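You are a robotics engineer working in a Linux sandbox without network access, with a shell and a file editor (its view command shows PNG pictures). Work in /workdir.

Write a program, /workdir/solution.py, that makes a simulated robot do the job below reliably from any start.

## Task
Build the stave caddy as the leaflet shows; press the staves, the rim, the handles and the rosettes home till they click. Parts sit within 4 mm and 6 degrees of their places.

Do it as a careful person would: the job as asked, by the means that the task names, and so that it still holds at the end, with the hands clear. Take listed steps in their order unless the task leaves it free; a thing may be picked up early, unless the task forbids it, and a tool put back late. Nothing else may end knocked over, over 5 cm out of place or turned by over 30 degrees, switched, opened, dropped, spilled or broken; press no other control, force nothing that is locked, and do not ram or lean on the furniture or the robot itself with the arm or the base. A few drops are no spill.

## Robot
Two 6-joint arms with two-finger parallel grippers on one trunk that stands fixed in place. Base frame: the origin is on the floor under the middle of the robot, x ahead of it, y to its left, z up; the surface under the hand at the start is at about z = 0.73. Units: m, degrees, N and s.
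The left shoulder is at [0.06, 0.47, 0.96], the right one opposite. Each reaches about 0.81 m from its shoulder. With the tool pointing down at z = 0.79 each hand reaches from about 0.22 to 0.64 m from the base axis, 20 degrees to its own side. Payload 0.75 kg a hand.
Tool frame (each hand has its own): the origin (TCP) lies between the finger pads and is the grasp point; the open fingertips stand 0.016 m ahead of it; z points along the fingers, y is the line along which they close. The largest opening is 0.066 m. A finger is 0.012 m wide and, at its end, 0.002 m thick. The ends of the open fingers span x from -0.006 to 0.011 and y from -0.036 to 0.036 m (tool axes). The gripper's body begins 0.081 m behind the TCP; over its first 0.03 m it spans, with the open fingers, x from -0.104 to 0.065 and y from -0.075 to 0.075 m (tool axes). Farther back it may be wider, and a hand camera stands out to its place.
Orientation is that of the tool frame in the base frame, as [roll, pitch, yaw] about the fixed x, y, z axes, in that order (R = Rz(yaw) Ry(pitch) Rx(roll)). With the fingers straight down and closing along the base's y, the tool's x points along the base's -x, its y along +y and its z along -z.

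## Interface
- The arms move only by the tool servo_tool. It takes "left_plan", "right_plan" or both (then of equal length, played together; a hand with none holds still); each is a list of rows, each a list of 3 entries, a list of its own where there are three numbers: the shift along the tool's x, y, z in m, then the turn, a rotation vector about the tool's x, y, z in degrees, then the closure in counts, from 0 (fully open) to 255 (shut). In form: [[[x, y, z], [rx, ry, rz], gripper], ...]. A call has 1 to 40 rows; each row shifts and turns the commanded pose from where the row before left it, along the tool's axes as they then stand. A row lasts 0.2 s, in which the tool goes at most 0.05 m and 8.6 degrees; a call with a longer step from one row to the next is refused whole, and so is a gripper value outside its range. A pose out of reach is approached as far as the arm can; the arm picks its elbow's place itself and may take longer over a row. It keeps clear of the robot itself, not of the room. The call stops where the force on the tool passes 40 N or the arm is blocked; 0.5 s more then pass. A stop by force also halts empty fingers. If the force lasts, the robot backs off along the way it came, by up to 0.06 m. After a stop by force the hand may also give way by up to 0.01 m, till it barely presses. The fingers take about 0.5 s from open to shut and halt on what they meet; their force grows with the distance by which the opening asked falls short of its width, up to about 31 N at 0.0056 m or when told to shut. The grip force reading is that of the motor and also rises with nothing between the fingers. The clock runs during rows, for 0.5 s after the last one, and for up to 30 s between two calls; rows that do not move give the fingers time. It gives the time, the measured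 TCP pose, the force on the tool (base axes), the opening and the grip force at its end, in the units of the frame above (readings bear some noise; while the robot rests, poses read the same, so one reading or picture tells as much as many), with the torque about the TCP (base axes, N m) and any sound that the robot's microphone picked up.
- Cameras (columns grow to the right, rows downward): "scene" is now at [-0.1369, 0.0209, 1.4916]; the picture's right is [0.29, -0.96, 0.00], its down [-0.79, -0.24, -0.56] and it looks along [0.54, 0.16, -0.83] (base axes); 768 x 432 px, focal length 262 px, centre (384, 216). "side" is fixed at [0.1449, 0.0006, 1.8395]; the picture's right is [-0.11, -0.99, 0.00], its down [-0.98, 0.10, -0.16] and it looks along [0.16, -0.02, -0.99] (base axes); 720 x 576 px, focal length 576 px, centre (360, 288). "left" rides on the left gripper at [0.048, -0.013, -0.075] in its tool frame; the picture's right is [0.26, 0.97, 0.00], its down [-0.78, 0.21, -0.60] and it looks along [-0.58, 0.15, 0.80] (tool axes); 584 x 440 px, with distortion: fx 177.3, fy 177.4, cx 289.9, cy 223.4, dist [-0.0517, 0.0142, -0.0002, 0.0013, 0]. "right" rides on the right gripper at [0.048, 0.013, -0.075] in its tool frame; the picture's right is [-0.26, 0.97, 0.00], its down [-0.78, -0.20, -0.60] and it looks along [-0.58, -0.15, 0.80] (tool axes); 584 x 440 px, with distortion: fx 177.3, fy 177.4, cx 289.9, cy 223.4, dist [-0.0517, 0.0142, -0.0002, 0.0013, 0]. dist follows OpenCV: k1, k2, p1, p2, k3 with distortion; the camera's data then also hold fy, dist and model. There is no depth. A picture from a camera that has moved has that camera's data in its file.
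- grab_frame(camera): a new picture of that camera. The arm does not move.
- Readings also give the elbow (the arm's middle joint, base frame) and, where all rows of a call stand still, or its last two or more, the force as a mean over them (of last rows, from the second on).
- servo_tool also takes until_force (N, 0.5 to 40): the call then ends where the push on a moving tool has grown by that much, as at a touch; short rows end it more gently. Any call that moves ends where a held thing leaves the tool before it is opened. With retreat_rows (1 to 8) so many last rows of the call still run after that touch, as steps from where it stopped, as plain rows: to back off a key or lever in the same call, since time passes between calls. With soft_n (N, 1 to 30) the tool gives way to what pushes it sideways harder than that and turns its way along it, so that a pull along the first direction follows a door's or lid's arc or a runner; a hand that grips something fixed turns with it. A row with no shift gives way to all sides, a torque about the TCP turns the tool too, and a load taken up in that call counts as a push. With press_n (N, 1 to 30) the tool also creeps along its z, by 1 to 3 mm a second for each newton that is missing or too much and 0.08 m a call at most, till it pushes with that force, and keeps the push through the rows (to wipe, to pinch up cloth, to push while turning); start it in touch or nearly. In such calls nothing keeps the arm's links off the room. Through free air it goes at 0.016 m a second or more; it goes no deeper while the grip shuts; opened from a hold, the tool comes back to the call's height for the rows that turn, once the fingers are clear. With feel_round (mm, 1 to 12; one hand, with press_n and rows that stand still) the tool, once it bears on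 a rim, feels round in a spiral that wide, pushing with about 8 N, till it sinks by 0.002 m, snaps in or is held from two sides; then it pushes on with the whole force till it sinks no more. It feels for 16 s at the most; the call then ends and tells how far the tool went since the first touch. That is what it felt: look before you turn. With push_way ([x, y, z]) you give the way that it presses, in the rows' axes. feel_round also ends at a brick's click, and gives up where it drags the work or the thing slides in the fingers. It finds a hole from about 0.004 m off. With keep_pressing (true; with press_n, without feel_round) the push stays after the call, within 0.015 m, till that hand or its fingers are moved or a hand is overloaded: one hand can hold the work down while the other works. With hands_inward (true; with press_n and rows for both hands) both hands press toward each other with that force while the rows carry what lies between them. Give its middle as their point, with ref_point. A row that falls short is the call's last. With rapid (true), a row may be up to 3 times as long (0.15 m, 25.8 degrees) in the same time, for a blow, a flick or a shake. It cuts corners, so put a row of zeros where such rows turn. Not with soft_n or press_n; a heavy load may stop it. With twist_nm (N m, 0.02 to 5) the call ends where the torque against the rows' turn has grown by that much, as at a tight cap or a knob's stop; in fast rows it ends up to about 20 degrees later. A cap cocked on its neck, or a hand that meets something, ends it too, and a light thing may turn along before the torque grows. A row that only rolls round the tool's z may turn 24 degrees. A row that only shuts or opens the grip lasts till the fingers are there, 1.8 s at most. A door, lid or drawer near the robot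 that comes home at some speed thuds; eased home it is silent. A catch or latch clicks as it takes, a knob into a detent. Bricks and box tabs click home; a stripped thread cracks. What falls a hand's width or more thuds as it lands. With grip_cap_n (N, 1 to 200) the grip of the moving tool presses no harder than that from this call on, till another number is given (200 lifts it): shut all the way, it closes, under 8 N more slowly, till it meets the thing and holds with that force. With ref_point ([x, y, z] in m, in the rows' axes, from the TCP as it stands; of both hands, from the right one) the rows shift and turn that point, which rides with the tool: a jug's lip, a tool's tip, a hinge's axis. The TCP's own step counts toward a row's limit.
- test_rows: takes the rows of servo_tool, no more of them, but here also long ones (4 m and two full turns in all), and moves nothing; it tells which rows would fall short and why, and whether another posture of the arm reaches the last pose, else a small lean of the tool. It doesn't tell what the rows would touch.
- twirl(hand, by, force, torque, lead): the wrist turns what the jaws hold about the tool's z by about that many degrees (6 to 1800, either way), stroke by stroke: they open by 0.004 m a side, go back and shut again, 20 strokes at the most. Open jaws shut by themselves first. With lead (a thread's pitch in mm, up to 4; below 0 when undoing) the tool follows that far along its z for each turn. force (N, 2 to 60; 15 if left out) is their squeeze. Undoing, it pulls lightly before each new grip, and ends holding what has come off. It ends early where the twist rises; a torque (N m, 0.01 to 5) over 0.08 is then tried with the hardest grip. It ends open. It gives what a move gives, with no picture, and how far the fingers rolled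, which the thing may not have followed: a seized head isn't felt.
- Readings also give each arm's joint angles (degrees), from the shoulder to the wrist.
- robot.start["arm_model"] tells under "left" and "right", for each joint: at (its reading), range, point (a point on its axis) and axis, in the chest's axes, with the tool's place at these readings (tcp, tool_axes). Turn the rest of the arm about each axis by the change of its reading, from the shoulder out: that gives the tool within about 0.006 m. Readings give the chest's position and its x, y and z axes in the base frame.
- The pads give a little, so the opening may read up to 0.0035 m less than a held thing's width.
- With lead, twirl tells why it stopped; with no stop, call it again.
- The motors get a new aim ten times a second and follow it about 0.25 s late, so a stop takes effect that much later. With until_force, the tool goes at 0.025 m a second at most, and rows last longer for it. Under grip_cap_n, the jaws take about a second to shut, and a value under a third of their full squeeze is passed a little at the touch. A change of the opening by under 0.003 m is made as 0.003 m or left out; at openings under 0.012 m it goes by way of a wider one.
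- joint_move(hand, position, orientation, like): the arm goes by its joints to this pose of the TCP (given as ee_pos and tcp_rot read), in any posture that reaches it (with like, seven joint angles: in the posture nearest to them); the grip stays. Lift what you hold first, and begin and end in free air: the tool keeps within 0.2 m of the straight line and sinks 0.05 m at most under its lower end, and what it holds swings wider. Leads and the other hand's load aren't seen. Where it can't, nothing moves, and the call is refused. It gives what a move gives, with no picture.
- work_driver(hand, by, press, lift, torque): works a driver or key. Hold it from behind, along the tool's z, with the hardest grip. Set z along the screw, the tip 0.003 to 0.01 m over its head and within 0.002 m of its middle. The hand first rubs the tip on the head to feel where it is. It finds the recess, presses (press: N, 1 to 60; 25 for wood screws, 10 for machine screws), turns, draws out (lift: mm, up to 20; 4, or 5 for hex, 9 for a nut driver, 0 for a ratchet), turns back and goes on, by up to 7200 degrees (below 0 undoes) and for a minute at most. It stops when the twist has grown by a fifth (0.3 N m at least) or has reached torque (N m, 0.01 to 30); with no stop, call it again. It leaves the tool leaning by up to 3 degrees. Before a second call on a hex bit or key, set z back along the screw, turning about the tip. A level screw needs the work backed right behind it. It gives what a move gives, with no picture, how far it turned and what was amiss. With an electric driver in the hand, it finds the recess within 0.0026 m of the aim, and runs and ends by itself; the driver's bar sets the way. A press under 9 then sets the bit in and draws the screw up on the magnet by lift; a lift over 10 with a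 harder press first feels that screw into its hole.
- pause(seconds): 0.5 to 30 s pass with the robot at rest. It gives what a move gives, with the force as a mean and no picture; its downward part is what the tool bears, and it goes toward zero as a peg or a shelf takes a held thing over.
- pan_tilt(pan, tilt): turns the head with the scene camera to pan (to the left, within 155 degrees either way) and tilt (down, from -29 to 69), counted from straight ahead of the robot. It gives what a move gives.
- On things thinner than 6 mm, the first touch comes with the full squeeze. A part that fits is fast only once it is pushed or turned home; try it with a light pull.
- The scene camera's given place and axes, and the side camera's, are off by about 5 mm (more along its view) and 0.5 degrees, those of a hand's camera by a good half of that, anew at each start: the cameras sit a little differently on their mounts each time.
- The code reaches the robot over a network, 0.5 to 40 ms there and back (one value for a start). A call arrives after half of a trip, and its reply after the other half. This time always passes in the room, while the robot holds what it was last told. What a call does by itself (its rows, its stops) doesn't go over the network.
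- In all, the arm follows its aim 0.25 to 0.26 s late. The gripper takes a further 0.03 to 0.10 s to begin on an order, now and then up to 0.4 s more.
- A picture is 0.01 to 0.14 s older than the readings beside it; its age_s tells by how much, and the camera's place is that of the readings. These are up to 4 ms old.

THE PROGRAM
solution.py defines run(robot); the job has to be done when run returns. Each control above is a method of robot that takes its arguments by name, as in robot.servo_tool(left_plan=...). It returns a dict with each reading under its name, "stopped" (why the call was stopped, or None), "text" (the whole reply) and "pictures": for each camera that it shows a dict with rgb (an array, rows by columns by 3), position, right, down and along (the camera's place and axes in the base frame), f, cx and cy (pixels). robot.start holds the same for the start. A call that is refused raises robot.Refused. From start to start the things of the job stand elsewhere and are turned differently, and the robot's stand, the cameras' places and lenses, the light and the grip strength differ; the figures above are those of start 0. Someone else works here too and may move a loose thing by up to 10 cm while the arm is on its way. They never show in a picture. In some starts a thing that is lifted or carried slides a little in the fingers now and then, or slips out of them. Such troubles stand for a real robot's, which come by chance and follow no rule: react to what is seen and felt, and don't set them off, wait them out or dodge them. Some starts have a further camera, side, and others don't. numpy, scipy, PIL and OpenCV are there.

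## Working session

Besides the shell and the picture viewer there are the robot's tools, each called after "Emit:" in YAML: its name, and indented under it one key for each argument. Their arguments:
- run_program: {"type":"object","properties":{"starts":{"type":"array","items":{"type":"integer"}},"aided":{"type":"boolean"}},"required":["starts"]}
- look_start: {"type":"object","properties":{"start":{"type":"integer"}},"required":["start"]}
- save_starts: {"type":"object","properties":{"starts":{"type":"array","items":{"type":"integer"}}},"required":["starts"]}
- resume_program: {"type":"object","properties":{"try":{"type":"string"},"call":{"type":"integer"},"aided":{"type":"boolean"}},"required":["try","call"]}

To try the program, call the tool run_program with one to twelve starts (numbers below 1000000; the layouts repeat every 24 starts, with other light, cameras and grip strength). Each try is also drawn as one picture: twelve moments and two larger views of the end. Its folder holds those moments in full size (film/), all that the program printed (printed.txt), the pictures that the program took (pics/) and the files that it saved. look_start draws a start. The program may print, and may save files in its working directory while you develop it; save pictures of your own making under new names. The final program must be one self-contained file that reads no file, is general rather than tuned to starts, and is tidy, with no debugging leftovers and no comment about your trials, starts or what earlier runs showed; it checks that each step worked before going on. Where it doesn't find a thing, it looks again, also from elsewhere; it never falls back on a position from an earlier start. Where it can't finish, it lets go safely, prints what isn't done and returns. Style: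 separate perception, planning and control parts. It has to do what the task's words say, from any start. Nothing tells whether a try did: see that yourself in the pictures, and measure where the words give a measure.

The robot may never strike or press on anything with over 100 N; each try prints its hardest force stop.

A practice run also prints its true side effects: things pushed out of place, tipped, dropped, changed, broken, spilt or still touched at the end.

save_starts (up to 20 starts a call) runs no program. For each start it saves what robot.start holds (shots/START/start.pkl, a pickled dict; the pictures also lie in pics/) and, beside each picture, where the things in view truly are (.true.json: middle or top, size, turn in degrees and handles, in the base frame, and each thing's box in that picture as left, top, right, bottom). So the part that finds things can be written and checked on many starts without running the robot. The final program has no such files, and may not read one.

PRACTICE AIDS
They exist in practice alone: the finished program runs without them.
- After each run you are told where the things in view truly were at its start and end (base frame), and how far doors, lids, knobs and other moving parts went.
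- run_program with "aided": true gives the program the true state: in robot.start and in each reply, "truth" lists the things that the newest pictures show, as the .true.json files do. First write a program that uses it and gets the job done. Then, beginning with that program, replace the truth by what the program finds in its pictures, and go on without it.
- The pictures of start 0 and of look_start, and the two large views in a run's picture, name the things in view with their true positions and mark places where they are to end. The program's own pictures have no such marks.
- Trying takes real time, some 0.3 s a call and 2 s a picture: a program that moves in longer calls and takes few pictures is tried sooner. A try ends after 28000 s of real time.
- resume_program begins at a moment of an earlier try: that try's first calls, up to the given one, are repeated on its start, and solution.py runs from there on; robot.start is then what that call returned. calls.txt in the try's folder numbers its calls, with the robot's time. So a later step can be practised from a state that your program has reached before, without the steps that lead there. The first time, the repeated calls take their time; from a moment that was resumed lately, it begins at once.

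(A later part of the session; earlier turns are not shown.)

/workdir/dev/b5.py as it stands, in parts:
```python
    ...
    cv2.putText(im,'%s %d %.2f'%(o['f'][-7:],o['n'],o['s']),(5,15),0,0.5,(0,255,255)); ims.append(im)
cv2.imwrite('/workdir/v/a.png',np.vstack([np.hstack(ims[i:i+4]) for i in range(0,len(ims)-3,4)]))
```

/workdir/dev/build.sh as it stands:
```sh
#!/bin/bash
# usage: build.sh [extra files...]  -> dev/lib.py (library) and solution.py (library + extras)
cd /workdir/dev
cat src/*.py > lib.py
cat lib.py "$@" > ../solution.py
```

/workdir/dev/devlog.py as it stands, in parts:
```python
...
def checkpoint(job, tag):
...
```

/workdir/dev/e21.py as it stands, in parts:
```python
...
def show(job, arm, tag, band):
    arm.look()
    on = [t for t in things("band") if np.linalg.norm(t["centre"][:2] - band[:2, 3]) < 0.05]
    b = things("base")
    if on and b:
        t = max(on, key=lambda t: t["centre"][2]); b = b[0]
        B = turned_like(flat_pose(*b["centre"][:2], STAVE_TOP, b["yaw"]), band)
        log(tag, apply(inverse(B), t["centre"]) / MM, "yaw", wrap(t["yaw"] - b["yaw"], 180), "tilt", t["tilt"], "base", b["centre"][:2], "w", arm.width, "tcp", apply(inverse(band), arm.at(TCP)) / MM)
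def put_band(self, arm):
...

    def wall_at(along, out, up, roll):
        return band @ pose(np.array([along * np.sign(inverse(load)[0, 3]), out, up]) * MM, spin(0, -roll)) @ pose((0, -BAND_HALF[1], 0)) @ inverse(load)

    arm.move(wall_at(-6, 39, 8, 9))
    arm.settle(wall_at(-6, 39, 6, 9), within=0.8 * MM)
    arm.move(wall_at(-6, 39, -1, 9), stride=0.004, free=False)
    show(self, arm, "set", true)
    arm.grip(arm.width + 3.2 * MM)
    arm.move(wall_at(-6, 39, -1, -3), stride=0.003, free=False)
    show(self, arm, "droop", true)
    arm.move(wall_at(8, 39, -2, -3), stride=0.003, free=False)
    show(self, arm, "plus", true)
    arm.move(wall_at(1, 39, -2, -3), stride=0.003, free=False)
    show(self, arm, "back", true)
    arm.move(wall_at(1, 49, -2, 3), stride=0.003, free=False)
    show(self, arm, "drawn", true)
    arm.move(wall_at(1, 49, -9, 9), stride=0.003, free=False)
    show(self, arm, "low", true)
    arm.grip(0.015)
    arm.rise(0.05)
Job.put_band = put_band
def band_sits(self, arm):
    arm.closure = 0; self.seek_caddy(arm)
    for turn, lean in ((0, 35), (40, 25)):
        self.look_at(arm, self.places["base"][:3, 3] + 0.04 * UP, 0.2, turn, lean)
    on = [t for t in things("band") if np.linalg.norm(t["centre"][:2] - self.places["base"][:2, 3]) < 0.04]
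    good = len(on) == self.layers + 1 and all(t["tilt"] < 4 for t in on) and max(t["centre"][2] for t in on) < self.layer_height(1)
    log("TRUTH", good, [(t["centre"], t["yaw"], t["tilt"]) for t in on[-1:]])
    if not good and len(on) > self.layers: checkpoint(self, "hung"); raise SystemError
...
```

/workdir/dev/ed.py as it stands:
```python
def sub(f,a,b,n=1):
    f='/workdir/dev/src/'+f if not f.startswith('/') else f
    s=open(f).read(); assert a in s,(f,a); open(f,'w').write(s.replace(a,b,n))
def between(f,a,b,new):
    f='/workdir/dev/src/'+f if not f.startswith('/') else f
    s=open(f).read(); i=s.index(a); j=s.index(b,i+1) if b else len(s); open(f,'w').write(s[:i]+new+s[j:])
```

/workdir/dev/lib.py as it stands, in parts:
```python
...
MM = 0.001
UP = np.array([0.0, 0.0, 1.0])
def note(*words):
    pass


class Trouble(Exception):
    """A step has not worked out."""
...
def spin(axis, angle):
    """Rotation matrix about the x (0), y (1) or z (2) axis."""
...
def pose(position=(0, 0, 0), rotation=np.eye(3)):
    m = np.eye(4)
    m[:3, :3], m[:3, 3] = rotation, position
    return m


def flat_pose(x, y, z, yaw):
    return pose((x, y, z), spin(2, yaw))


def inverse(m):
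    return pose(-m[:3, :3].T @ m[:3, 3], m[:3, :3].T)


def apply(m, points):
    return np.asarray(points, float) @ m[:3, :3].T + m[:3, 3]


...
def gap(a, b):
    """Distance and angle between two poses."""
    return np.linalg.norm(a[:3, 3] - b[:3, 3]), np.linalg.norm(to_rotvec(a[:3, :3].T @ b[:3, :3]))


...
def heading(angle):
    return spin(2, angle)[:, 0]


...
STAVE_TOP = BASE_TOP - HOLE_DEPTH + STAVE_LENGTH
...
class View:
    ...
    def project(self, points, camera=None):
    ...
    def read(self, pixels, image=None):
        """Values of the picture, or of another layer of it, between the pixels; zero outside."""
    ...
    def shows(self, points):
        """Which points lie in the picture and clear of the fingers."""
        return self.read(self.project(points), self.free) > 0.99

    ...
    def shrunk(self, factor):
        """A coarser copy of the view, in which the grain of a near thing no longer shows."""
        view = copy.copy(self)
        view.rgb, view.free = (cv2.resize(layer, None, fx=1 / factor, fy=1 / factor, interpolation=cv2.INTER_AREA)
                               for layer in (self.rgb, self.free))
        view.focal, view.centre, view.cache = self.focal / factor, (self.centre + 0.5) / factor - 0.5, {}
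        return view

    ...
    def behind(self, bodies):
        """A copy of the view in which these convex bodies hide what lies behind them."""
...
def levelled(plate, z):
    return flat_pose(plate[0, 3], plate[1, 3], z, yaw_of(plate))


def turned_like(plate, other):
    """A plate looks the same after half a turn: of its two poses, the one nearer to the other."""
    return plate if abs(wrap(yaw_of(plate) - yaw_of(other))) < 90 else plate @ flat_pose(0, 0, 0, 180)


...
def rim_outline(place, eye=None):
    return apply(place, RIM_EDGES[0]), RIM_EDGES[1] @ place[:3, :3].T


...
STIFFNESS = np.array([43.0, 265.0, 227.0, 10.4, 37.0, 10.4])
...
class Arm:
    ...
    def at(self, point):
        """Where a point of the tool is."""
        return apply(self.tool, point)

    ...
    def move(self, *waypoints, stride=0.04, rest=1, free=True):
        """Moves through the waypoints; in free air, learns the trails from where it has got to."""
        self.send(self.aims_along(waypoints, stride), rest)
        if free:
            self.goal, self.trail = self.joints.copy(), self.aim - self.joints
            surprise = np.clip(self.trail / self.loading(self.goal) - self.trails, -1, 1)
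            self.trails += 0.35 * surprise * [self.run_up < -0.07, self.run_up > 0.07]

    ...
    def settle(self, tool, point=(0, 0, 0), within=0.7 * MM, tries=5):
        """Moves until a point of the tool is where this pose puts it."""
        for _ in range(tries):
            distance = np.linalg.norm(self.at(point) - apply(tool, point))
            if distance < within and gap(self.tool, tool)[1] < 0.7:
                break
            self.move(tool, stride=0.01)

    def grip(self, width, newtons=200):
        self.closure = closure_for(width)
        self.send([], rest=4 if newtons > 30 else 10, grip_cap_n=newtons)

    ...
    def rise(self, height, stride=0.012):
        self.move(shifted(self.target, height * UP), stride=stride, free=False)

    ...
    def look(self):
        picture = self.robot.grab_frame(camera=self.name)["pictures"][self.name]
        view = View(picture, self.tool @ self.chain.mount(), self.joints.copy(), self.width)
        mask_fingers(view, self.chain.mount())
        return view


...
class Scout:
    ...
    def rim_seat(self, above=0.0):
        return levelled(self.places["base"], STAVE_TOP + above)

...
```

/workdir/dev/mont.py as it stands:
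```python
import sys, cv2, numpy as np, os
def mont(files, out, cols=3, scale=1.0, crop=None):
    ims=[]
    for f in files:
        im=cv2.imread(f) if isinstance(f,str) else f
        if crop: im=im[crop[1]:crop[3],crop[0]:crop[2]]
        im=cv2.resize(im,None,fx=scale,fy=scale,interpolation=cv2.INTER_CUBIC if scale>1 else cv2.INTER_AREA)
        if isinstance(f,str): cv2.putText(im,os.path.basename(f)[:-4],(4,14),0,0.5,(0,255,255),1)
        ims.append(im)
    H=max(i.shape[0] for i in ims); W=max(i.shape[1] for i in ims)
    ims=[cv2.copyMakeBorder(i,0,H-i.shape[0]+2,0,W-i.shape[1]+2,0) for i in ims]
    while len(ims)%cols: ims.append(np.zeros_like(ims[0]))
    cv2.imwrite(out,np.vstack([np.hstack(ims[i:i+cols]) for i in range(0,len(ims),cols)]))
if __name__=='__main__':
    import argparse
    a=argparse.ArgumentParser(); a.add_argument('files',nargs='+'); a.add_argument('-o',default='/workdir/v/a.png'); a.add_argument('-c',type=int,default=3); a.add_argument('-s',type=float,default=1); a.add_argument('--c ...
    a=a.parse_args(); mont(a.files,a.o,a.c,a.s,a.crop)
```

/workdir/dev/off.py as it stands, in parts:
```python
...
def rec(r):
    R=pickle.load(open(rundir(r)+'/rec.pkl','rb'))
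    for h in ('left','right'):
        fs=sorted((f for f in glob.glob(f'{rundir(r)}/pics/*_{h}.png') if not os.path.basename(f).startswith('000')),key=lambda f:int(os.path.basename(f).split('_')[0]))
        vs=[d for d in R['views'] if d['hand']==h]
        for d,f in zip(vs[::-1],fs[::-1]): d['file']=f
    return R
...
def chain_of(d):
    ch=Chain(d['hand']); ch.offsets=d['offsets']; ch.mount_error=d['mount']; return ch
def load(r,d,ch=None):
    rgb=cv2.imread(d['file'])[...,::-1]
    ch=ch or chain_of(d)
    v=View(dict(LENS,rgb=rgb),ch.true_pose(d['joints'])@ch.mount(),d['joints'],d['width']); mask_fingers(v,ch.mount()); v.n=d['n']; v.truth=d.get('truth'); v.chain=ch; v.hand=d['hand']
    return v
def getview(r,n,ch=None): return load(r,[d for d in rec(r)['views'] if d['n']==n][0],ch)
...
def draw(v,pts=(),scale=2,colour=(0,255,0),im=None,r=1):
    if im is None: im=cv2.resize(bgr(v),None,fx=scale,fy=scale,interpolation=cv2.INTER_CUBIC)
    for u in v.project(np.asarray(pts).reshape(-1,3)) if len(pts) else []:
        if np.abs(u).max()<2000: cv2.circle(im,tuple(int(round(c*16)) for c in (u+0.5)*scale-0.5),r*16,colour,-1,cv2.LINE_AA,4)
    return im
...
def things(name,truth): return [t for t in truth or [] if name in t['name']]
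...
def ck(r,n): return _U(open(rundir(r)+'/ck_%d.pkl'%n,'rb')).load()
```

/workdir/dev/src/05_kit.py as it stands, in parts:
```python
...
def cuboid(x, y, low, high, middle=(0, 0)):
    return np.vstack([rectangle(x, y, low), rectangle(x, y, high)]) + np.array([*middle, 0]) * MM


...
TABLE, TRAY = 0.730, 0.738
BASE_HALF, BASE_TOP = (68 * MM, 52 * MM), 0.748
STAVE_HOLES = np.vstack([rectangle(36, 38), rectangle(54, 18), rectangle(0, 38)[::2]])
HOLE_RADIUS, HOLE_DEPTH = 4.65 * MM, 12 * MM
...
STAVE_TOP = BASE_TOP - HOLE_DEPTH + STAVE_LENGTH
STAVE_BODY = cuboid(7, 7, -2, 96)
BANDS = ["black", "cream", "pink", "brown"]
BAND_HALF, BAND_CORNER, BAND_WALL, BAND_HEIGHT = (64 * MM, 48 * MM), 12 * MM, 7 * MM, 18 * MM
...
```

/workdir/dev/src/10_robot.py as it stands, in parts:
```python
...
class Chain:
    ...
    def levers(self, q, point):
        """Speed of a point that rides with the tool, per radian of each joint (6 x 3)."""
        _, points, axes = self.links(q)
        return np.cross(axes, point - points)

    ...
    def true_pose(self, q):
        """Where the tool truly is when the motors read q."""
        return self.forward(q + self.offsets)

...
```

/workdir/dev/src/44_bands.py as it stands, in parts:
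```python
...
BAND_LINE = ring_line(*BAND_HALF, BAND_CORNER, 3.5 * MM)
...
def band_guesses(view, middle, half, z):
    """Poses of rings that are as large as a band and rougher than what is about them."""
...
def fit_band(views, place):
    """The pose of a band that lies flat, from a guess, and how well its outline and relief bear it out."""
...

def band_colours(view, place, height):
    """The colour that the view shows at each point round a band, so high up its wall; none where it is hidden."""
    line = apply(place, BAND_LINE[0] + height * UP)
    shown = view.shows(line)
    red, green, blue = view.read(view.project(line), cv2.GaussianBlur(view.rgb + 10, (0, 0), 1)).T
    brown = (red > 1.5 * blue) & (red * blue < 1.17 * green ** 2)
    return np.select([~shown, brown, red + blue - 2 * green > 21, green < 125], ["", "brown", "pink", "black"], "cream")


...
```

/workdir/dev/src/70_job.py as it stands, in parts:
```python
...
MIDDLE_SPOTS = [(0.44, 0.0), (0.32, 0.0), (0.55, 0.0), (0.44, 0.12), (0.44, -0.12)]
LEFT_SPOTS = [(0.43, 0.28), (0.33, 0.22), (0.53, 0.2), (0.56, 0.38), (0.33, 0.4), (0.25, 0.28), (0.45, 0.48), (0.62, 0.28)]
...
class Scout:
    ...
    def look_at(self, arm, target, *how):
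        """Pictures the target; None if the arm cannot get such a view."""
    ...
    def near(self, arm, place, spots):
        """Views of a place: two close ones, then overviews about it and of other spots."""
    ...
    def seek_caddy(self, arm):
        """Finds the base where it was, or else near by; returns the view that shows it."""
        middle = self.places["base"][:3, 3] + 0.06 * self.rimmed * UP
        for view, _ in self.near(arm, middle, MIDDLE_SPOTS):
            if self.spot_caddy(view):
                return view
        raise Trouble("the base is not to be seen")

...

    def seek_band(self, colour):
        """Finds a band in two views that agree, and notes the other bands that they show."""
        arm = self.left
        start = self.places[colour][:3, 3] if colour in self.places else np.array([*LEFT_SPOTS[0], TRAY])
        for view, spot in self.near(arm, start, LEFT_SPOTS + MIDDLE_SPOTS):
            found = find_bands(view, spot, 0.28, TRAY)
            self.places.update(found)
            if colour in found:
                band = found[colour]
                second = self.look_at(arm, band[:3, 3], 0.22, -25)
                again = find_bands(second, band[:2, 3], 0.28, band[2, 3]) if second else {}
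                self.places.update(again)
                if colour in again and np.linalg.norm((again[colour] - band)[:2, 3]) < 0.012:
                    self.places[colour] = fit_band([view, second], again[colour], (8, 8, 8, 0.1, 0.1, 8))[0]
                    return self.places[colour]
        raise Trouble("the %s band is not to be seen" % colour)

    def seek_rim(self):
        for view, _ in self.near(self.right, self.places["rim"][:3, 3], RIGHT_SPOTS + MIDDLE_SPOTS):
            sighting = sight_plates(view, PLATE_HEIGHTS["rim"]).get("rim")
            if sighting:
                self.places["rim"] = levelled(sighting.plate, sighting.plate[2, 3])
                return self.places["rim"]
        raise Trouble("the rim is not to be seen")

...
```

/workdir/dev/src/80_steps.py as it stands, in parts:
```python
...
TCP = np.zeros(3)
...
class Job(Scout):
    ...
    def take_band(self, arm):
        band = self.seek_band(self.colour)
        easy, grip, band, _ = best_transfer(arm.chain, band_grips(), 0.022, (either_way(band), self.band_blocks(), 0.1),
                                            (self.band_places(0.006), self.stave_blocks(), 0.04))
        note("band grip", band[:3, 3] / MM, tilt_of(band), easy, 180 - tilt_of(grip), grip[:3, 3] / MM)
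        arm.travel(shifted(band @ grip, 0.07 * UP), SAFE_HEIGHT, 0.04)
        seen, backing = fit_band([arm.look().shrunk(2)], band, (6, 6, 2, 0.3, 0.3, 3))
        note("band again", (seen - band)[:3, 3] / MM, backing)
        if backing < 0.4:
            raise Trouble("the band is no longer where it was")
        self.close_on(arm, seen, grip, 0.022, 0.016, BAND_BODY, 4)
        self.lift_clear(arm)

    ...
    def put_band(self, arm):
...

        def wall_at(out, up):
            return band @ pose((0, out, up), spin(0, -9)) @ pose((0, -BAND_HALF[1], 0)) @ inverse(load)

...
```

```bash
cd /workdir/dev && python - <<'E'
from ed import *
between('44_bands.py','def band_colours(',None,'''def colour_shares(view, place, colour):
    """For each of a band's four walls, the share of its visible top that has this colour."""
    top = apply(place, BAND_LINE[0] + (BAND_HEIGHT - 3 * MM) * UP)
    red, green, blue = view.read(view.project(top), cv2.GaussianBlur(view.rgb + 10, (0, 0), 1)).T
    brown = (red > 1.5 * blue) & (red * blue < 1.17 * green ** 2)
    colours = np.select([brown, red + blue - 2 * green > 21, green < 120], ["brown", "pink", "black"], "cream")
    walls = view.shows(top)[:, None] & (BAND_LINE[1] @ np.array([heading(angle) for angle in (0, 90, 180, 270)]).T > 0.9)
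    return (colours == colour) @ walls.astype(float) / np.maximum(walls.sum(0), 8)


def find_bands(view, middle, half, z):
    """The poses of the bands that the view seems to show at height z, by colour."""
    found = {}
    for place, backing in sorted((fit_band([view], guess) for guess in band_guesses(view, middle, half, z)), key=lambda fit: -fit[1]):
        for colour in BANDS:
            if backing > 0.47 and colour_shares(view, place, colour).mean() > 0.6:
                found.setdefault(colour, place)
    return found
''')
sub('05_kit.py','STAVE_BODY = cuboid(7, 7, -2, 96)','STAVE_BODY, STAVE_CORE = cuboid(7, 7, -2, 96), cuboid(4.7, 4.7, 12, 96)')
between('70_job.py','    def seek_band(','    def seek_rim(','''    def seek_band(self, colour):
        """Finds a band in two views that agree, and notes the other bands that they show."""
        arm = self.left
        start = self.places[colour][:3, 3] if colour in self.places else np.array([*LEFT_SPOTS[0], TRAY])
        for view, spot in self.near(arm, start, LEFT_SPOTS + MIDDLE_SPOTS):
            band = self.note_bands(view, spot).get(colour)
            second = None if band is None else self.look_at(arm, band[:3, 3], 0.22, -25)
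            again = second and self.note_bands(second, band[:2, 3]).get(colour)
            if again is not None and gap(turned_like(again, band), band)[0] < 0.012:
                self.places[colour] = fit_band([view, second], again)[0]
                return self.places[colour]
        raise Trouble("the %s band is not to be seen" % colour)

    def note_bands(self, view, middle):
        """Notes the loose bands that a view shows, and returns them by colour."""
        found = {colour: place for colour, place in find_bands(view, middle, 0.28, TRAY).items()
                 if gap(place, self.places["base"])[0] > 0.08}
        self.places.update(found)
        return found

''')
sub('80_steps.py','fit_band([arm.look().shrunk(2)], band, (6, 6, 2, 0.3, 0.3, 3))','fit_band([arm.look().shrunk(2)], band)')
between('80_steps.py','        def wall_at(out, up):',None,'''        def wall_at(along, out, up, roll):
            wall = pose(np.array([along * np.sign(inverse(load)[0, 3]), out, up]) * MM, spin(0, -roll))
            return band @ wall @ pose((0, -BAND_HALF[1], 0)) @ inverse(load)

        arm.move(wall_at(-5, 36.5, 8, 9))
        arm.settle(wall_at(-5, 36.5, 6, 9), within=0.8 * MM)
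        arm.move(wall_at(-5, 36.5, -1, 9), stride=0.004, free=False)
        note("set", apply(inverse(wall_at(-5, 36.5, 0, 9)), arm.at(TCP)) / MM)
        arm.grip(arm.width + 3.2 * MM)
        stroke = [(-5, 36.5, -1, -3), (6, 36.5, -2, -3), (1, 36.5, -2, -3), (1, 49, -2, 3), (1, 49, -9, 9)]
        arm.move(*(wall_at(*step) for step in stroke), stride=0.003, free=False)
        checkpoint(self, "low")
        arm.grip(0.015)
        arm.rise(0.05)

    def band_sits(self, arm):
        """Whether the band lies level round the staves and covers the one before it."""
        arm.closure = 0
        for _ in range(2):
            view, base = self.seek_caddy(arm), self.places["base"]
            view = view.behind([apply(base, STAVE_CORE + hole - HOLE_DEPTH * UP) for hole in STAVE_HOLES])
            shares = [colour_shares(view, levelled(base, BASE_TOP + layer * BAND_HEIGHT), BANDS[layer]).min()
                      for layer in range(self.layers + 1)]
            note("band on", shares)
            if shares[-1] > 0.45 and max(shares[-2:-1], default=0) < 0.7:
                return True
        return False
''')
E
./build.sh; grep -n "band" src/60_plan.py; grep -n "rosette on\|caddy\|TROUBLE\|handle on\|held rosette" /workdir/runs/040_start19/log.txt | tail -32 | cut -c1-170
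```

```text
151:def band_grips():
152:    """Grips of a band's long wall that come between two staves and have its nearer end under the camera."""
225:[672] caddy [ 0.18  0.38 84.19] 0.011 [0.92] None
226:[674] caddy [-0.2  -0.03 84.66] 0.023 [0.86] None
227:[674] held rosette [ -0.39   0.68 -11.94] [0.88 0.88]
235:[708] caddy [ 3.7  -3.52 84.21] 0.917 [0.81] None
236:[708] rosette on [[2.5  0.99 0.02]] False
239:[720] caddy [-0.19  0.36 84.52] -0.072 [0.8] None
240:[720] rosette on [[0.19 0.86 0.01]] True
246:[732] caddy [ 0.14  0.14 84.61] 0.168 [0.49 0.51 0.27 0.34 0.16 0.09] None
247:[734] caddy [ 0.01 -0.07 84.04] -0.199 [0.48 0.48 0.23 0.25 0.04] None
248:[734] held rosette [-0.09  0.62 14.11] [0.79 0.79]
263:[806] TROUBLE it does not find its hole
265:[810] caddy [ 2.59 -3.02 81.35] -1.94 [0.3  0.29 0.25 0.27 0.07 0.11] None
266:[812] caddy [-91.3  -99.11  83.97] -80.813 [0.03 0.17 0.26 0.2  0.18 0.02] None
267:[814] caddy [ -90.86 -106.15   82.15] -80.824 [0.   0.34 0.08 0.21 0.18 0.1  0.24] None
268:[816] caddy [-173.42  180.25   85.4 ] -80.55 [0.21 0.28 0.17 0.29 0.11] None
269:[818] caddy [ 140.57 -117.83   84.62] -34.587 [0.16 0.46 0.14 0.18 0.03 0.23 0.08] None
270:[820] caddy [ 8.24 -1.61 82.7 ] 1.408 [0.48 0.15 0.23 0.2  0.21 0.39 0.17] None
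271:[822] caddy [ 124.99 -168.48   83.6 ] 31.309 [0.   0.28 0.19 0.45 0.25 0.13 0.43] None
272:[824] caddy [141.85 -95.11  77.49] -34.007 [0.24 0.35 0.53 0.43 0.2  0.04 0.1 ] None
273:[824] TROUBLE the base is no longer where it was
275:[828] caddy [165.85 -23.66  85.22] -53.263 [0.3  0.46 0.13 0.34 0.23 0.01] None
276:[830] caddy [ 144.63 -166.1    82.99] -56.925 [0.03 0.38 0.03 0.07 0.1 ] None
277:[832] caddy [ 132.32 -185.43   88.37] 36.777 [0.04 0.24 0.31 0.3 ] None
278:[834] caddy [  12.53 -176.85   86.09] -18.026 [0.21 0.11 0.12 0.23 0.03 0.19] None
279:[836] caddy [ 100.04 -130.06   80.28] -17.902 [0.24 0.27 0.33 0.39 0.28 0.01 0.39] None
280:[838] caddy [-43.51  84.16  87.78] -84.13 [0.22 0.78] None
281:[838] TROUBLE the base is no longer where it was
283:[842] caddy [ 5.05 -3.84 86.62] 1.823 [0.49 0.3  0.48 0.38 0.17] None
284:[844] caddy [ -4.54 -18.2   81.12] -11.064 [0.22 0.42 0.16 0.07 0.2  0.  ] None
285:[846] caddy [-92.33 -30.24  84.23] 37.592 [0.14 0.1  0.14 0.12 0.13 0.29] None
286:[848] caddy [15.45 -0.96 86.14] 0.676 [0.4  0.62 0.17 0.53 0.24 0.07 0.05] None
287:[848] TROUBLE the base is no longer where it was
```

```bash
cd /workdir/dev && sed -n 226,264p /workdir/runs/040_start19/log.txt | cut -c1-200; ls /workdir/runs/040_start19/ck_* /workdir/runs/040_start20/ck_* | tr '\n' ' ' | sed 's#/workdir/runs/##g'; cat > r1.py <<'E'
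from off import *
ims=[]
for r,c,ns in (('040_start19',720,(720,732,734)),('040_start19',720,(674,810,820))):
    job=ck(r,c); rim=job.rim_seat()
    for n in ns:
        v=getview(r,n); h=v.behind([apply(rim,b) for b in job.on_rim])
        pts=rim_outline(rim)[0]
        im=draw(v,pts[h.shows(pts)],2); u=(v.project(rim[:3,3])*2).astype(int)
        im=cv2.copyMakeBorder(im,400,400,400,400,0)[u[1]+160:u[1]+640,u[0]+140:u[0]+660].copy()
        cv2.putText(im,'%d'%n,(5,15),0,0.5,(0,255,255)); ims.append(im)
cv2.imwrite('/workdir/v/a.png',np.vstack([np.hstack(ims[i:i+3]) for i in (0,3)]))
E
python r1.py
```

```text
[674] caddy [-0.2  -0.03 84.66] 0.023 [0.86] None
[674] held rosette [ -0.39   0.68 -11.94] [0.88 0.88]
[681] press 3 [ 7.  -0.   0.1 -1.   2.5] [14.  -0.7 -1.  -1.7  6.2] 0
[682] try 0 0 [0.12 0.14 4.43] [-0.05  0.11 -0.95] [-1.29 -1.69 -1.49] [ 0.8 -0.3  0.6]
[688] press 3 [ 7.   0.5 -0.2 -0.8  2.7] [14.  -0.  -0.7 -3.5  9. ] 0
[689] try -2 0 [ 0.16 -0.29  3.52] [-0.52 -1.36 -0.62] [-1.24 -2.91 -3.29] [-0.2  0.7  1.4]
[698] press 3 [ 7.   3.6 -4.2 -2.7  0.6] [14.   3.9 -4.  -5.  15.5] 0
[699] try 2 0 [-0.43 -0.82  3.15] [ 3.35 -2.52 -2.21] [ 4.91 -2.86 -4.59] [ 0.1  0.4 -0.4]
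[703] press 4 [ 7.   3.9 -4.1 -4.9  8.4] [17.5  4.2 -3.6 -5.7 19.4] 0
[708] caddy [ 3.7  -3.52 84.21] 0.917 [0.81] None
[708] rosette on [[2.5  0.99 0.02]] False
[716]    >> heard: snap
[716] press 4 [ 7.  -0.9 -0.   3.5  0.6] [17.5 -3.2 -1.  -3.3 18.3] 1
[720] caddy [-0.19  0.36 84.52] -0.072 [0.8] None
[720] rosette on [[0.19 0.86 0.01]] True
[720] checkpoint rosette
[724] rosette [ 587.94 -422.31  737.88] 0.896
[724] rosette grip 0.985 0.0
[726] rosette again [[-0.45  0.33  0.02]]
[729] closed 0.024 [ 0.15 -0.47  1.24]
[732] caddy [ 0.14  0.14 84.61] 0.168 [0.49 0.51 0.27 0.34 0.16 0.09] None
[734] caddy [ 0.01 -0.07 84.04] -0.199 [0.48 0.48 0.23 0.25 0.04] None
[734] held rosette [-0.09  0.62 14.11] [0.79 0.79]
[743] press 3 [7.  0.6 1.3 2.  1.9] [14.  -1.6 -1.3 -2.8  6.4] 0
[744] try 0 0 [-0.58  0.34  1.88] [-0.53  0.41  1.77] [-1.8  -1.56 -2.47] [-1.5 -1.4 -1.2]
[754] press 4 [ 7.  -1.1  3.4 -0.9  0.6] [17.5 -5.6  1.2 -4.  14.7] 0
[755] try -2 0 [ 0.65 -0.66  3.23] [-1.51  0.71 -0.46] [-6.56 -0.28 -3.51] [ 1.8  1.4 -2.3]
[763] press 2 [ 7.  -3.   2.5 -3.3  4.5] [10.5 -3.   2.5 -3.8  8.8] 0
[764] try 2 0 [-2.37  2.57  2.39] [-1.77  4.58 -2.46] [-1.84  3.85 -0.94] [ 0.5  0.4 -2.9]
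[774] press 4 [ 7.  -3.   0.4  1.3 -0.8] [17.5 -5.   2.2 -4.9 18.4] 0
[775] try 0 2 [ 0.13 -0.56  3.74] [-1.37  3.46  1.16] [-6.94  2.77 -2.98] [-1.6 -2.8 -2.7]
[783] press 4 [ 7.  -4.2 -0.8  1.9 -3.3] [17.5 -2.   2.5 -0.2  1.2] 0
[784] try 0 -2 [0.12 0.52 4.23] [0.6  1.73 0.54] [0.76 2.33 5.54] [-0.2  0.7 -2.2]
[794] press 4 [ 7.   0.6  1.1  2.  -0.8] [17.5 -1.5 -0.5 -4.6 16.6] 0
[795] try -4 0 [ 0.33 -0.74  2.99] [-0.54 -0.96  1.06] [-3.78 -5.02 -1.85] [-1.2 -2.7 -1.9]
[805] press 4 [ 7.  -1.  -0.   2.2 -1.2] [17.5  0.2  0.5  1.6  2.1] 0
[806] try 4 0 [-1.4   0.92  3.07] [1.8  6.63 0.96] [2.45 3.71 2.39] [ 1.   1.9 -2.1]
[806] TROUBLE it does not find its hole
[808] checkpoint trouble
040_start19/ck_126.pkl 040_start19/ck_152.pkl 040_start19/ck_177.pkl 040_start19/ck_219.pkl 040_start19/ck_245.pkl 040_start19/ck_269.pkl 040_start19/ck_297.pkl 040_start19/ck_325.pkl 040_start19/ck_353.pkl 040_start19/ck_379.pkl 040_start19/ck_408.pkl 040_start19/ck_473.pkl 040_start19/ck_522.pkl 040_start19/ck_552.pkl 040_start19/ck_581.pkl 040_start19/ck_631.pkl 040_start19/ck_660.pkl 040_start19/ck_72.pkl 040_start19/ck_720.pkl 040_start19/ck_808.pkl 040_start19/ck_826.pkl 040_start19/ck_840.pkl 040_start19/ck_850.pkl 040_start19/ck_853.pkl 040_start19/ck_855.pkl 040_start19/ck_99.pkl 040_start20/ck_144.pkl 040_start20/ck_168.pkl 040_start20/ck_197.pkl 040_start20/ck_238.pkl 040_start20/ck_282.pkl 040_start20/ck_310.pkl 040_start20/ck_338.pkl 040_start20/ck_387.pkl 040_start20/ck_411.pkl 040_start20/ck_451.pkl 040_start20/ck_480.pkl 040_start20/ck_492.pkl 040_start20/ck_558.pkl 040_start20/ck_590.pkl 040_start20/ck_618.pkl 040_start20/ck_649.pkl 040_start20/ck_674.pkl 040_start20/ck_702.pkl 040_start20/ck_72.pkl 040_start20/ck_731.pkl 040_start20/ck_817.pkl 040_start20/ck_888.pkl 040_start20/ck_898.pkl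 040_start20/ck_904.pkl 040_start20/ck_907.pkl 040_start20/ck_909.pkl 040_start20/ck_96.pkl 
```

View /workdir/v/a.png

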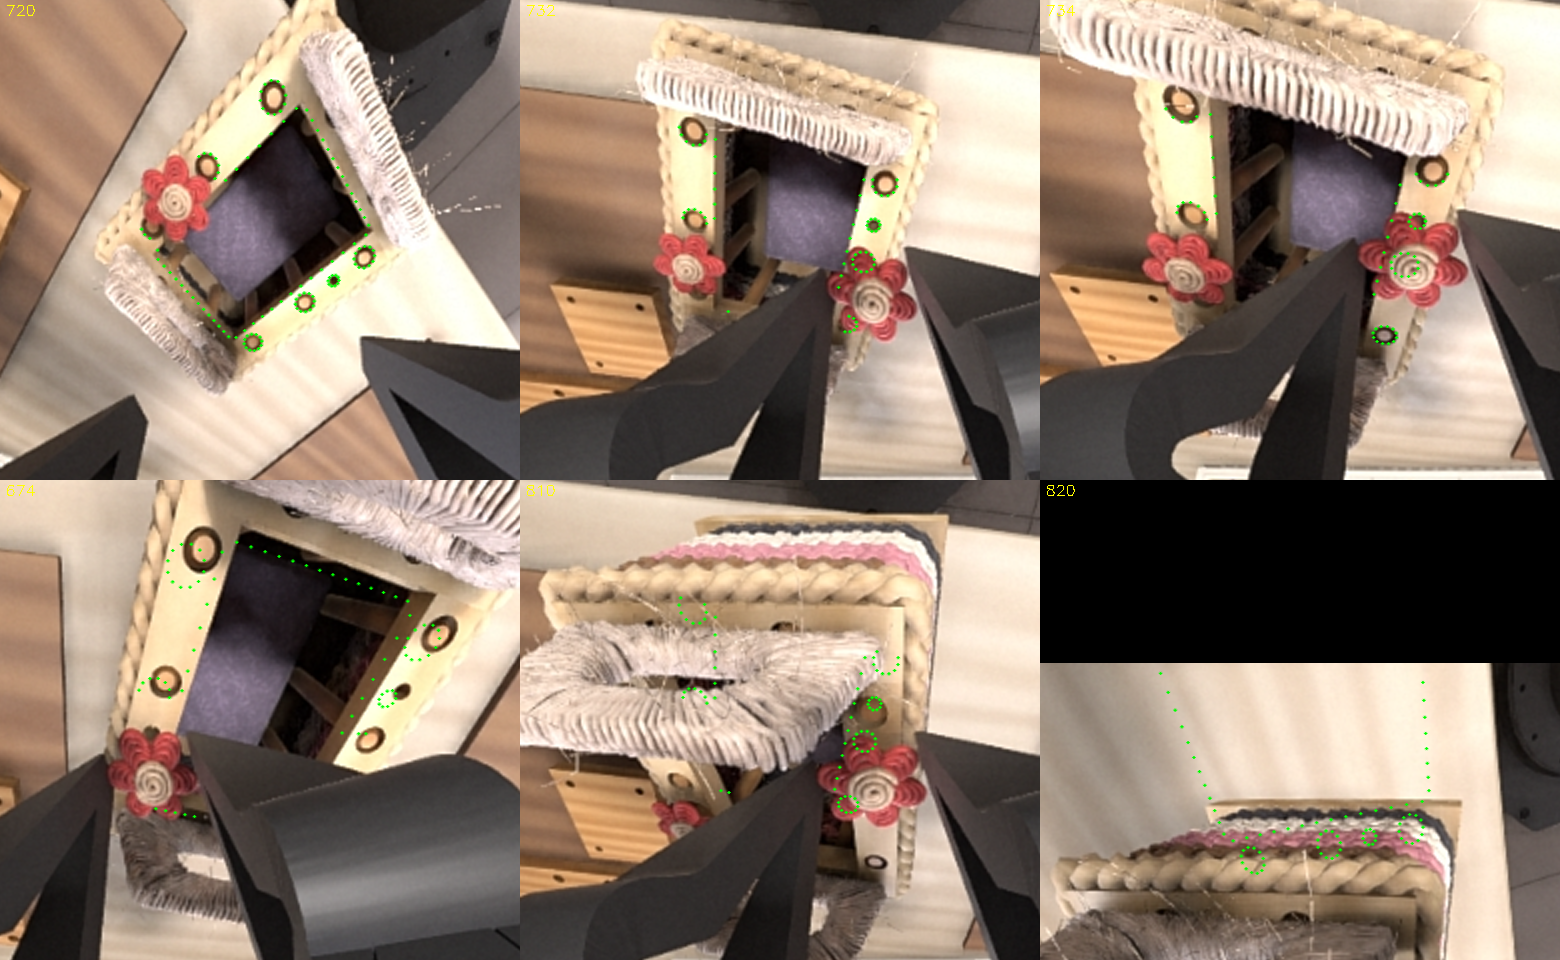

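```bash
cd /workdir/dev && cat src/10_robot.py | sed -n 1,80p; cat > p1.py <<'E'
from off import *
import sys
r,a,b=sys.argv[1],int(sys.argv[2]),int(sys.argv[3])
R=rec(r); d=[d for d in R['views'] if d['n']<=b and d['hand']=='right'][-1]; ch=chain_of(d); p0=None
for t in R['notes']:
    if t[0]=='send' and a<=t[1]<=b:
        _,n,name,aims,aim,q,goal,trail,trails,_,F,w=t
        p=ch.true_pose(q)[:3,3]/MM; p0=p if p0 is None else p0
        print(n,len(aims),'p',(p-p0).round(1),'goal',(ch.true_pose(goal)[:3,3]/MM-p0).round(1),'aim-q',(aim-q).round(2),'trail',trail.round(2)[:3],'F',F)
print(p0,q,trails)
L=ch.levers(q+ch.offsets,ch.true_pose(q)[:3,3]); print(L); print(np.linalg.inv(L.T/STIFFNESS@L)/1000)
E
python p1.py 040_start19 735 765
```

```text
# ======================================================================================
# Kinematics
# ======================================================================================

UPPER_ARM, FOREARM, HAND = np.array([0.06, 0.0, 0.3]), 0.3, 0.1995
FLANGE = np.array([[0.0, 0.0, 1.0], [0.0, 1.0, 0.0], [-1.0, 0.0, 0.0]])
JOINT_LOW = np.array([-150.0, -60.0, 30.0, -80.0, 8.0, -168.0])
JOINT_HIGH = np.array([150.0, 67.0, 160.0, 80.0, 120.0, 168.0])


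class Chain:
    """One arm's links, with the offsets of its joints and the mount of its camera."""

    def __init__(self, name):
        self.side = 1.0 if name == "right" else -1.0
        self.shoulder = np.array([0.06, -0.47 * self.side, 0.96])
        place = np.array([0.0483, 0.0128 * self.side, -0.0742])
        along = unit([-0.5768, -0.1528 * self.side, 0.8025])
        right = unit(np.cross(UP, along)) * -1.0
        self.nominal_mount = pose(place, np.column_stack([right, np.cross(along, right), along]))
        self.offsets = np.zeros(6)
        self.mount_error = np.zeros(6)

    def mount(self, error=None):
        """The camera's pose in the tool frame."""
        error = self.mount_error if error is None else error
        nominal = self.nominal_mount
        return pose(nominal[:3, 3] + error[:3] * MM, nominal[:3, :3] @ from_rotvec(error[3:]))

    def links(self, q):
        """Tool pose, and a point and the direction of each joint's axis."""
        s = self.side
        waist = spin(2, s * q[0])
        elbow = self.shoulder + waist @ spin(1, q[1]) @ UPPER_ARM
        fore = waist @ spin(1, q[1] + q[2] - 90)
        wrist = elbow + FOREARM * fore[:, 0]
        rolled = fore @ spin(0, s * q[3])
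        hand = rolled @ spin(1, q[4]) @ spin(0, s * q[5])
        points = np.array([self.shoulder, self.shoulder, elbow, elbow, wrist, wrist])
        axes = np.array([s * UP, waist[:, 1], waist[:, 1], s * fore[:, 0], rolled[:, 1], s * hand[:, 0]])
        return pose(wrist + HAND * hand[:, 0], hand @ FLANGE), points, axes

    def forward(self, q):
        return self.links(q)[0]

    def levers(self, q, point):
        """Speed of a point that rides with the tool, per radian of each joint (6 x 3)."""
        _, points, axes = self.links(q)
        return np.cross(axes, point - points)

    def solve(self, tool):
        """Joint angles for a tool pose, elbow up; a pose beyond the reach is drawn in towards the shoulder."""
        s = self.side
        w = tool[:3, 3] - HAND * tool[:3, 2] - self.shoulder
        upper = np.linalg.norm(UPPER_ARM)
        crank = np.degrees(np.arctan2(UPPER_ARM[0], UPPER_ARM[2]))
        span = np.clip(np.linalg.norm(w), 0.05, upper + FOREARM - 3 * MM)
        lift = np.degrees(np.arccos((upper ** 2 + span ** 2 - FOREARM ** 2) / (2 * upper * span)))
        bend = np.degrees(np.arccos((span ** 2 - upper ** 2 - FOREARM ** 2) / (2 * upper * FOREARM)))
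        q1 = np.degrees(np.arctan2(np.hypot(w[0], w[1]), w[2])) - lift - crank
        q2 = bend + crank
        m = (spin(2, bearing(w)) @ spin(1, q1 + q2 - 90)).T @ tool[:3, :3] @ FLANGE.T
        wrist = np.degrees([s * np.arctan2(m[1, 0], -m[2, 0]), np.arccos(np.clip(m[0, 0], -1, 1)),
                            s * np.arctan2(m[0, 1], m[0, 2])])
        return np.array([s * bearing(w), q1, q2, *wrist])

    def true_pose(self, q):
        """Where the tool truly is when the motors read q."""
        return self.forward(q + self.offsets)

    def joints_for(self, tool):
        """What the motors read when the tool truly is at this pose."""
        return self.solve(tool) - self.offsets

    def margin(self, tool):
        """Degrees between a pose and the nearest end of a joint's useful range."""
        q = self.joints_for(tool)
        return min((q - JOINT_LOW).min(), (JOINT_HIGH - q).min())

735 1 p [0. 0. 0.] goal [-1.1 -0.2 -2.2] aim-q [ 0.18 -1.02  0.07  0.02 -0.38  0.17] trail [ 0.13 -1.02 -0.36] F [0.8 1.  0.4]
736 1 p [-0.5  0.2 -0.4] goal [-1.1 -0.2 -2.2] aim-q [ 0.32 -1.02  0.13  0.2  -0.41 -0.51] trail [ 0.27 -1.02 -0.21] F [0.3 0.3 0.7]
737 1 p [-1.  -0.5 -4.3] goal [-1.1 -0.2 -2.2] aim-q [ 0.37 -1.1  -0.33 -0.1   0.   -0.1 ] trail [ 0.33 -1.02 -0.09] F [0.7 0.4 1.8]
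738 1 p [-0.   0.6  2.2] goal [-1.1 -0.2 -2.2] aim-q [ 0.36 -2.12 -0.64  0.04 -0.19  0.6 ] trail [ 0.35 -2.4  -0.97] F [ 0.2  0.6 -1.9]
739 1 p [-1.6  0.1 -4.3] goal [-1.1 -0.2 -2.2] aim-q [ 0.32 -0.66 -0.67  0.16  0.4   0.28] trail [ 0.36 -0.71 -0.18] F [2.2 3.2 5.3]
740 2 p [-1.5  0.2 -4.5] goal [-1.1 -0.2 -9.2] aim-q [ 0.13 -0.46  0.13 -0.18 -0.65 -0.43] trail [ 0.14 -0.69 -0.35] F [-2.8 -4.9  5.1]
741 4 p [-0.6  0.9 -4.2] goal [-1.1 -0.2 -4.5] aim-q [ 0.12 -1.41 -0.35  0.01  0.28 -0.15] trail [ 0.14 -2.3  -0.86] F [2.3 5.1 1.9]
742 2 p [-1.8 -0.5 -5.1] goal [-1.1 -0.2 -4.2] aim-q [ 0.09 -0.98 -0.23 -0.03  0.17 -0.08] trail [ 0.14 -2.3  -0.86] F [1.6 1.9 1.9]
743 2 p [-2.5 -1.3 -9. ] goal [-1.1 -0.2 -5.1] aim-q [ 0.07 -0.29  0.35 -0.11  0.21 -0.15] trail [ 0.14 -1.81 -0.35] F [1.8 3.2 6.4]
744 2 p [-2.7 -1.6 -8.7] goal [-1.1 -0.2 -5.1] aim-q [-0.01 -1.38 -0.76  0.09  0.02  0.03] trail [ 0.14 -1.81 -0.35] F [-1.5 -1.4 -1.2]
745 1 p [-2.9 -2.5 -7.7] goal [-2.1 -1.9 -2.2] aim-q [-0.24 -2.9  -0.25 -0.03 -0.06  0.17] trail [-0.21 -2.29 -0.35] F [ 4.1  5.9 -3.8]
746 1 p [-2.3 -3.7 -6. ] goal [-2.1 -1.9 -2.2] aim-q [-0.24 -2.76 -0.54  0.14 -0.02 -0.21] trail [-0.25 -2.49 -0.31] F [ 2.8  6.6 -3.7]
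747 1 p [-1.6 -3.1 -4.3] goal [-2.1 -1.9 -2.2] aim-q [-0.14 -2.74 -0.96  0.22 -0.01  0.53] trail [-0.24 -2.58 -0.86] F [ 1.3  1.9 -3.8]
748 1 p [-1.8 -3.3 -3.3] goal [-2.1 -1.9 -2.2] aim-q [ 0.41 -2.76 -0.87  0.24 -0.27 -0.01] trail [ 0.33 -2.64 -0.89] F [ 2.1  1.1 -4.6]
749 1 p [-1.4 -2.5 -3. ] goal [-2.1 -1.9 -2.2] aim-q [ 0.45 -2.75 -0.89  0.25  0.01 -0.54] trail [ 0.36 -2.68 -0.87] F [ 1.9  2.6 -3. ]
750 3 p [-2.6  0.3 -6.7] goal [-2.1 -1.9 -9.2] aim-q [ 0.3  -0.61 -0.05  0.06  0.02 -0.07] trail [ 0.39 -0.69 -0.39] F [-0.1 -1.1  0.9]
751 4 p [-3.2  1.1 -7.1] goal [-2.1 -1.9 -6.7] aim-q [ 0.23 -1.82 -0.5  -0.02  0.67  0.01] trail [ 0.39 -2.7  -0.88] F [4.8 8.2 0.6]
752 2 p [-8.  -1.3 -7.9] goal [-2.1 -1.9 -7.1] aim-q [-0.14 -1.24 -0.29 -0.25  0.09 -0.01] trail [ 0.39 -2.7  -0.7 ] F [-0.7  0.2 -1. ]
753 2 p [-8.  -0.9 -8.6] goal [-2.1 -1.9 -7.9] aim-q [-0.36 -0.31  0.13 -0.59 -0.08 -0.  ] trail [ 0.39 -2.22 -0.39] F [-0.5 -2.   5. ]
754 2 p [ -7.5  -0.7 -10.2] goal [-2.1 -1.9 -8.6] aim-q [-0.62  0.31  0.34 -0.73 -0.23  0.05] trail [ 0.39 -1.9  -0.39] F [-0.3  1.8 14.7]
755 2 p [-7.5 -0.5 -9.7] goal [-2.1 -1.9 -8.6] aim-q [ 0.01 -1.58 -0.77  0.08  0.12 -0.1 ] trail [ 0.39 -1.9  -0.39] F [ 1.8  1.4 -2.3]
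756 2 p [-1.4  1.1 -6.6] goal [-0.   1.5 -2.2] aim-q [-0.5  -0.98 -1.2   0.14  0.14  0.24] trail [-0.35 -0.69 -0.88] F [-2.9 -4.5 -2.2]
757 1 p [1.  2.2 0.1] goal [-0.   1.5 -2.2] aim-q [-0.35 -2.93 -0.15  0.24 -0.58 -0.02] trail [-0.4  -2.72 -0.99] F [-1.5 -0.8 -4.3]
758 1 p [ 0.7  2.7 -0.5] goal [-0.   1.5 -2.2] aim-q [ 0.04 -2.68 -0.28  0.08  0.24 -0.4 ] trail [-0.02 -2.79 -0.39] F [ 2.7  5.9 -2.8]
759 1 p [-1.7  5.3 -4.3] goal [-0.   1.5 -2.2] aim-q [ 0.04 -0.78 -0.79 -0.23  1.01 -0.18] trail [ 0.29 -0.79 -0.35] F [2.4 5.8 1.7]
760 1 p [-2.4  3.9 -3.8] goal [-0.   1.5 -2.2] aim-q [-0.6  -0.82 -0.95 -0.36  0.71  0.44] trail [-0.38 -0.78 -0.7 ] F [-0.2  2.5 -0.4]
761 3 p [-2.7  4.1 -8.7] goal [-0.   1.5 -9.2] aim-q [-0.66 -0.56 -0.84 -0.63  0.63  0.44] trail [-0.46 -0.79 -0.5 ] F [-1.2  1.9  1.3]
762 4 p [-3.   3.9 -9.5] goal [-0.   1.5 -8.7] aim-q [-0.74  0.04 -0.29 -0.45  0.68  0.13] trail [-0.46 -0.81 -0.68] F [-1.1  1.2  4.5]
763 2 p [ -2.9   4.  -10. ] goal [-0.   1.5 -9.5] aim-q [-0.88  0.29  0.6  -0.68  0.12  0.21] trail [-0.46 -0.8  -0.5 ] F [-2.7  0.9  8.8]
764 2 p [-2.9  3.6 -7.2] goal [-0.   1.5 -9.5] aim-q [-0.06 -1.54 -0.54  0.17 -0.11 -0.03] trail [-0.46 -0.8  -0.5 ] F [ 0.5  0.4 -2.9]
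765 1 p [-3.4  0.2 -3.6] goal [-2.8  0.8 -2.2] aim-q [-0.49 -2.95 -0.37 -0.14  0.05  0.36] trail [-0.46 -2.74 -0.5 ] F [ 1.1  4.  -3.9]
[346.92  18.96 866.58] [58.57 50.32 47.54  5.11 81.47 41.75] [[-0.46 -4.85 -0.79 -0.17  0.09 -0.42]
 [ 0.39 -1.39 -0.5   0.22  0.35  0.31]]
[[-0.49  0.28  0.  ]
 [-0.05 -0.08 -0.57]
 [-0.12 -0.21 -0.3 ]
 [-0.17  0.1  -0.  ]
 [-0.1  -0.17  0.  ]
 [ 0.    0.   -0.  ]]
[[ 0.28  0.32 -0.14]
 [ 0.32  0.65 -0.23]
 [-0.14 -0.23  0.72]]
```

```bash
cd /workdir/runs && for d in 040_*; do echo -n "$d: "; grep -E "^\[[0-9]+\] (try|stave [0-9]|rim grip|handle grip|rosette grip|tapped|TROUBLE)" $d/log.txt | awk '{if($2=="try")printf "t"; else if($2=="tapped")printf "T"; else if($2=="TROUBLE")printf "!"; else printf " %s",substr($2,1,2)}'; echo; done; for f in $(grep -l "held rosette" */log.txt | grep -v 040_start19); do echo $f; grep -A14 "held rosette" $f | grep -E "held|press|try|snap|rosette on" | cut -c1-150 | head -16; done | head -90
```

```text
040_start12: !!!!!!!! sttT stt stt stt stt stt stt sttT stt sttT!!!!
040_start13:  sttT sttT sttT stt sttT stt stt stt stt stt!
040_start15:  stt stt stt stt stt stt stt stt stt stt
040_start16: 
040_start18:  stt sttTTTT
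040_start19:  stt stt stt sttT stt stt stt stt stt stt rit hattt hat rottt rottttttt!!!!
040_start20:  sttT stt stt sttT sttT stt stt sttT stt sttt! rit hat hat rot rottttttt!ttttttt!!!
040_start21:  sttT stt stt stt stt stt stt stt stt sttT
039_start5/log.txt
[753] held rosette [-0.69 -0.51 16.47] [0.79 0.79]
[763]    >> heard: snap
[763] press 4 [ 7.   0.5  1.8 -0.2  0.5] [ 17.5  -1.3  -0.9 -10.1  11.4] 1
[764] try 0 0 [1.07 0.07 3.83] [-0.4   0.26 -1.67] [ -1.91  -2.16 -10.21] [-0.1 -1.2 -2.1]
[768] rosette on [[-0.81 -0.3   0.  ]] True
[784] held rosette [ 0.09 -0.71 22.91] [0.76 0.76]
[794] press 4 [ 7.  -0.6 -0.1 -1.8 -0.2] [17.5 -1.6 -0.5 -9.7 11.5] 0
[795] try 0 0 [0.27 0.83 4.25] [ 0.25  0.38 -1.64] [-1.64 -0.02 -9.25] [-0.7 -0.7 -2.5]
[800]    >> heard: snap
[800] press 5 [ 7.  -1.6  0.5 -9.6  3.5] [21.  -1.7  0.3 -9.8 11.2] 1
[805] rosette on [[ 0.08 -0.68  0.01]] True
040_start20/log.txt
[717] held rosette [-0.08  0.73 16.63] [0.83 0.83]
[726]    >> heard: snap | stops so far: 1, the hardest at 41 N
[726] press 4 [ 7.  -0.4  0.1 -0.9 -1.8] [17.5 -0.5 -1.2 -8.2 12.9] 1
[727] try 0 0 [-0.16  0.23  4.31] [-0.47  0.13 -0.89] [-0.9  -1.81 -8.3 ] [-0.9 -0.9 -0.7]
[745] held rosette [-5.14  1.45 -1.59] [0.12 0.14]
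[754] press 3 [ 7.   0.6 -0.3  2.2 -0.8] [14.   0.1 -0.1  2.1  6.4] 0
[755] try 0 0 [0.63 0.24 3.37] [1.53 1.47 2.34] [0.54 0.61 2.5 ] [ 2.1  3.  -0.1]
[821] held rosette [ -9.41   0.54 -17.83] [0.15 0.23]
[830] press 3 [ 7.   1.   1.5  1.4 -0.2] [14.  -0.9 -0.3  0.2 18.2] 0
[831] try 0 0 [0.96 1.8  5.62] [1.92 2.75 0.13] [-2.06 -1.77  0.64] [-0.4 -1.5 -1.3]
```

```bash
cd /workdir/dev && ./build.sh && for d in /workdir/runs/03[6-9]_* /workdir/runs/040_start19 /workdir/runs/040_start20; do echo $d $(grep -c "caddy.*None" $d/log.txt) $(grep "checkpoint" $d/log.txt | tail -7 | tr -d '\n' | sed 's/checkpoint//g'); done; cat > r2.py <<'E'
from off import *
import re
# dataset of views of the rimmed caddy: run, n, pose (calibrated frame), bodies on the rim, load
D=[]
for f in sorted(glob.glob('/workdir/runs/03[6-9]_*'))+['/workdir/runs/040_start19','/workdir/runs/040_start20']:
    log=open(f+'/log.txt').read()
    cks=sorted(int(x.split('_')[-1][:-4]) for x in glob.glob(f+'/ck_*.pkl'))
    jobs=[(n,ck(f,n)) for n in cks[-9:]]; jobs=[(n,j) for n,j in jobs if j.rimmed]
    if not jobs: continue
    R=rec(f); off=None
    for d in R['views']:
        if d['hand']!='right' or 'file' not in d or d['n']<=jobs[0][0]-1: continue
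        b=things('base',d['truth'])
        m=re.search(r'\[%d\] caddy \[(.*?)\] (\S+) \[(.*?)\]'%d['n'],log)
        if not b: continue
        b=b[0]; job=[j for n,j in jobs if n<=d['n']][-1]
        if off is None: off=job.places['base'][:2,3]-b['centre'][:2]
        p=turned_like(flat_pose(*(b['centre'][:2]+off),STAVE_TOP,b['yaw']),job.places['base'])
        v=load(f,d)
        if v.shows(rim_outline(p)[0]).mean()<0.4: continue
        D.append(dict(f=f,n=d['n'],p=p,on=list(job.on_rim),w=d['width'],tilt=b.get('tilt'),logged=m.group(3) if m else None,dist=np.linalg.norm(v.eye-p[:3,3])))
pickle.dump(D,open('r2.pkl','wb')); print(len(D))
E
python r2.py
```

```text
/workdir/runs/036_start5 0 [687] rim
/workdir/runs/037_start5 0 [717] handle held
/workdir/runs/038_start5 0
/workdir/runs/039_start5 12 [715] handle[739] handle[768] rosette[805] rosette
/workdir/runs/040_start19 30 [720] rosette[808] trouble[826] trouble[840] trouble[850] trouble[853] trouble[855] trouble
/workdir/runs/040_start20 19 [731] rosette[817] trouble[888] trouble[898] trouble[904] trouble[907] trouble[909] troubleTraceback (most recent call last):
  File "/workdir/dev/r2.py", line 8, in <module>
    jobs=[(n,ck(f,n)) for n in cks[-9:]]; jobs=[(n,j) for n,j in jobs if j.rimmed]
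                                                                         ^^^^^^^^
AttributeError: 'Job' object has no attribute 'rimmed'
```

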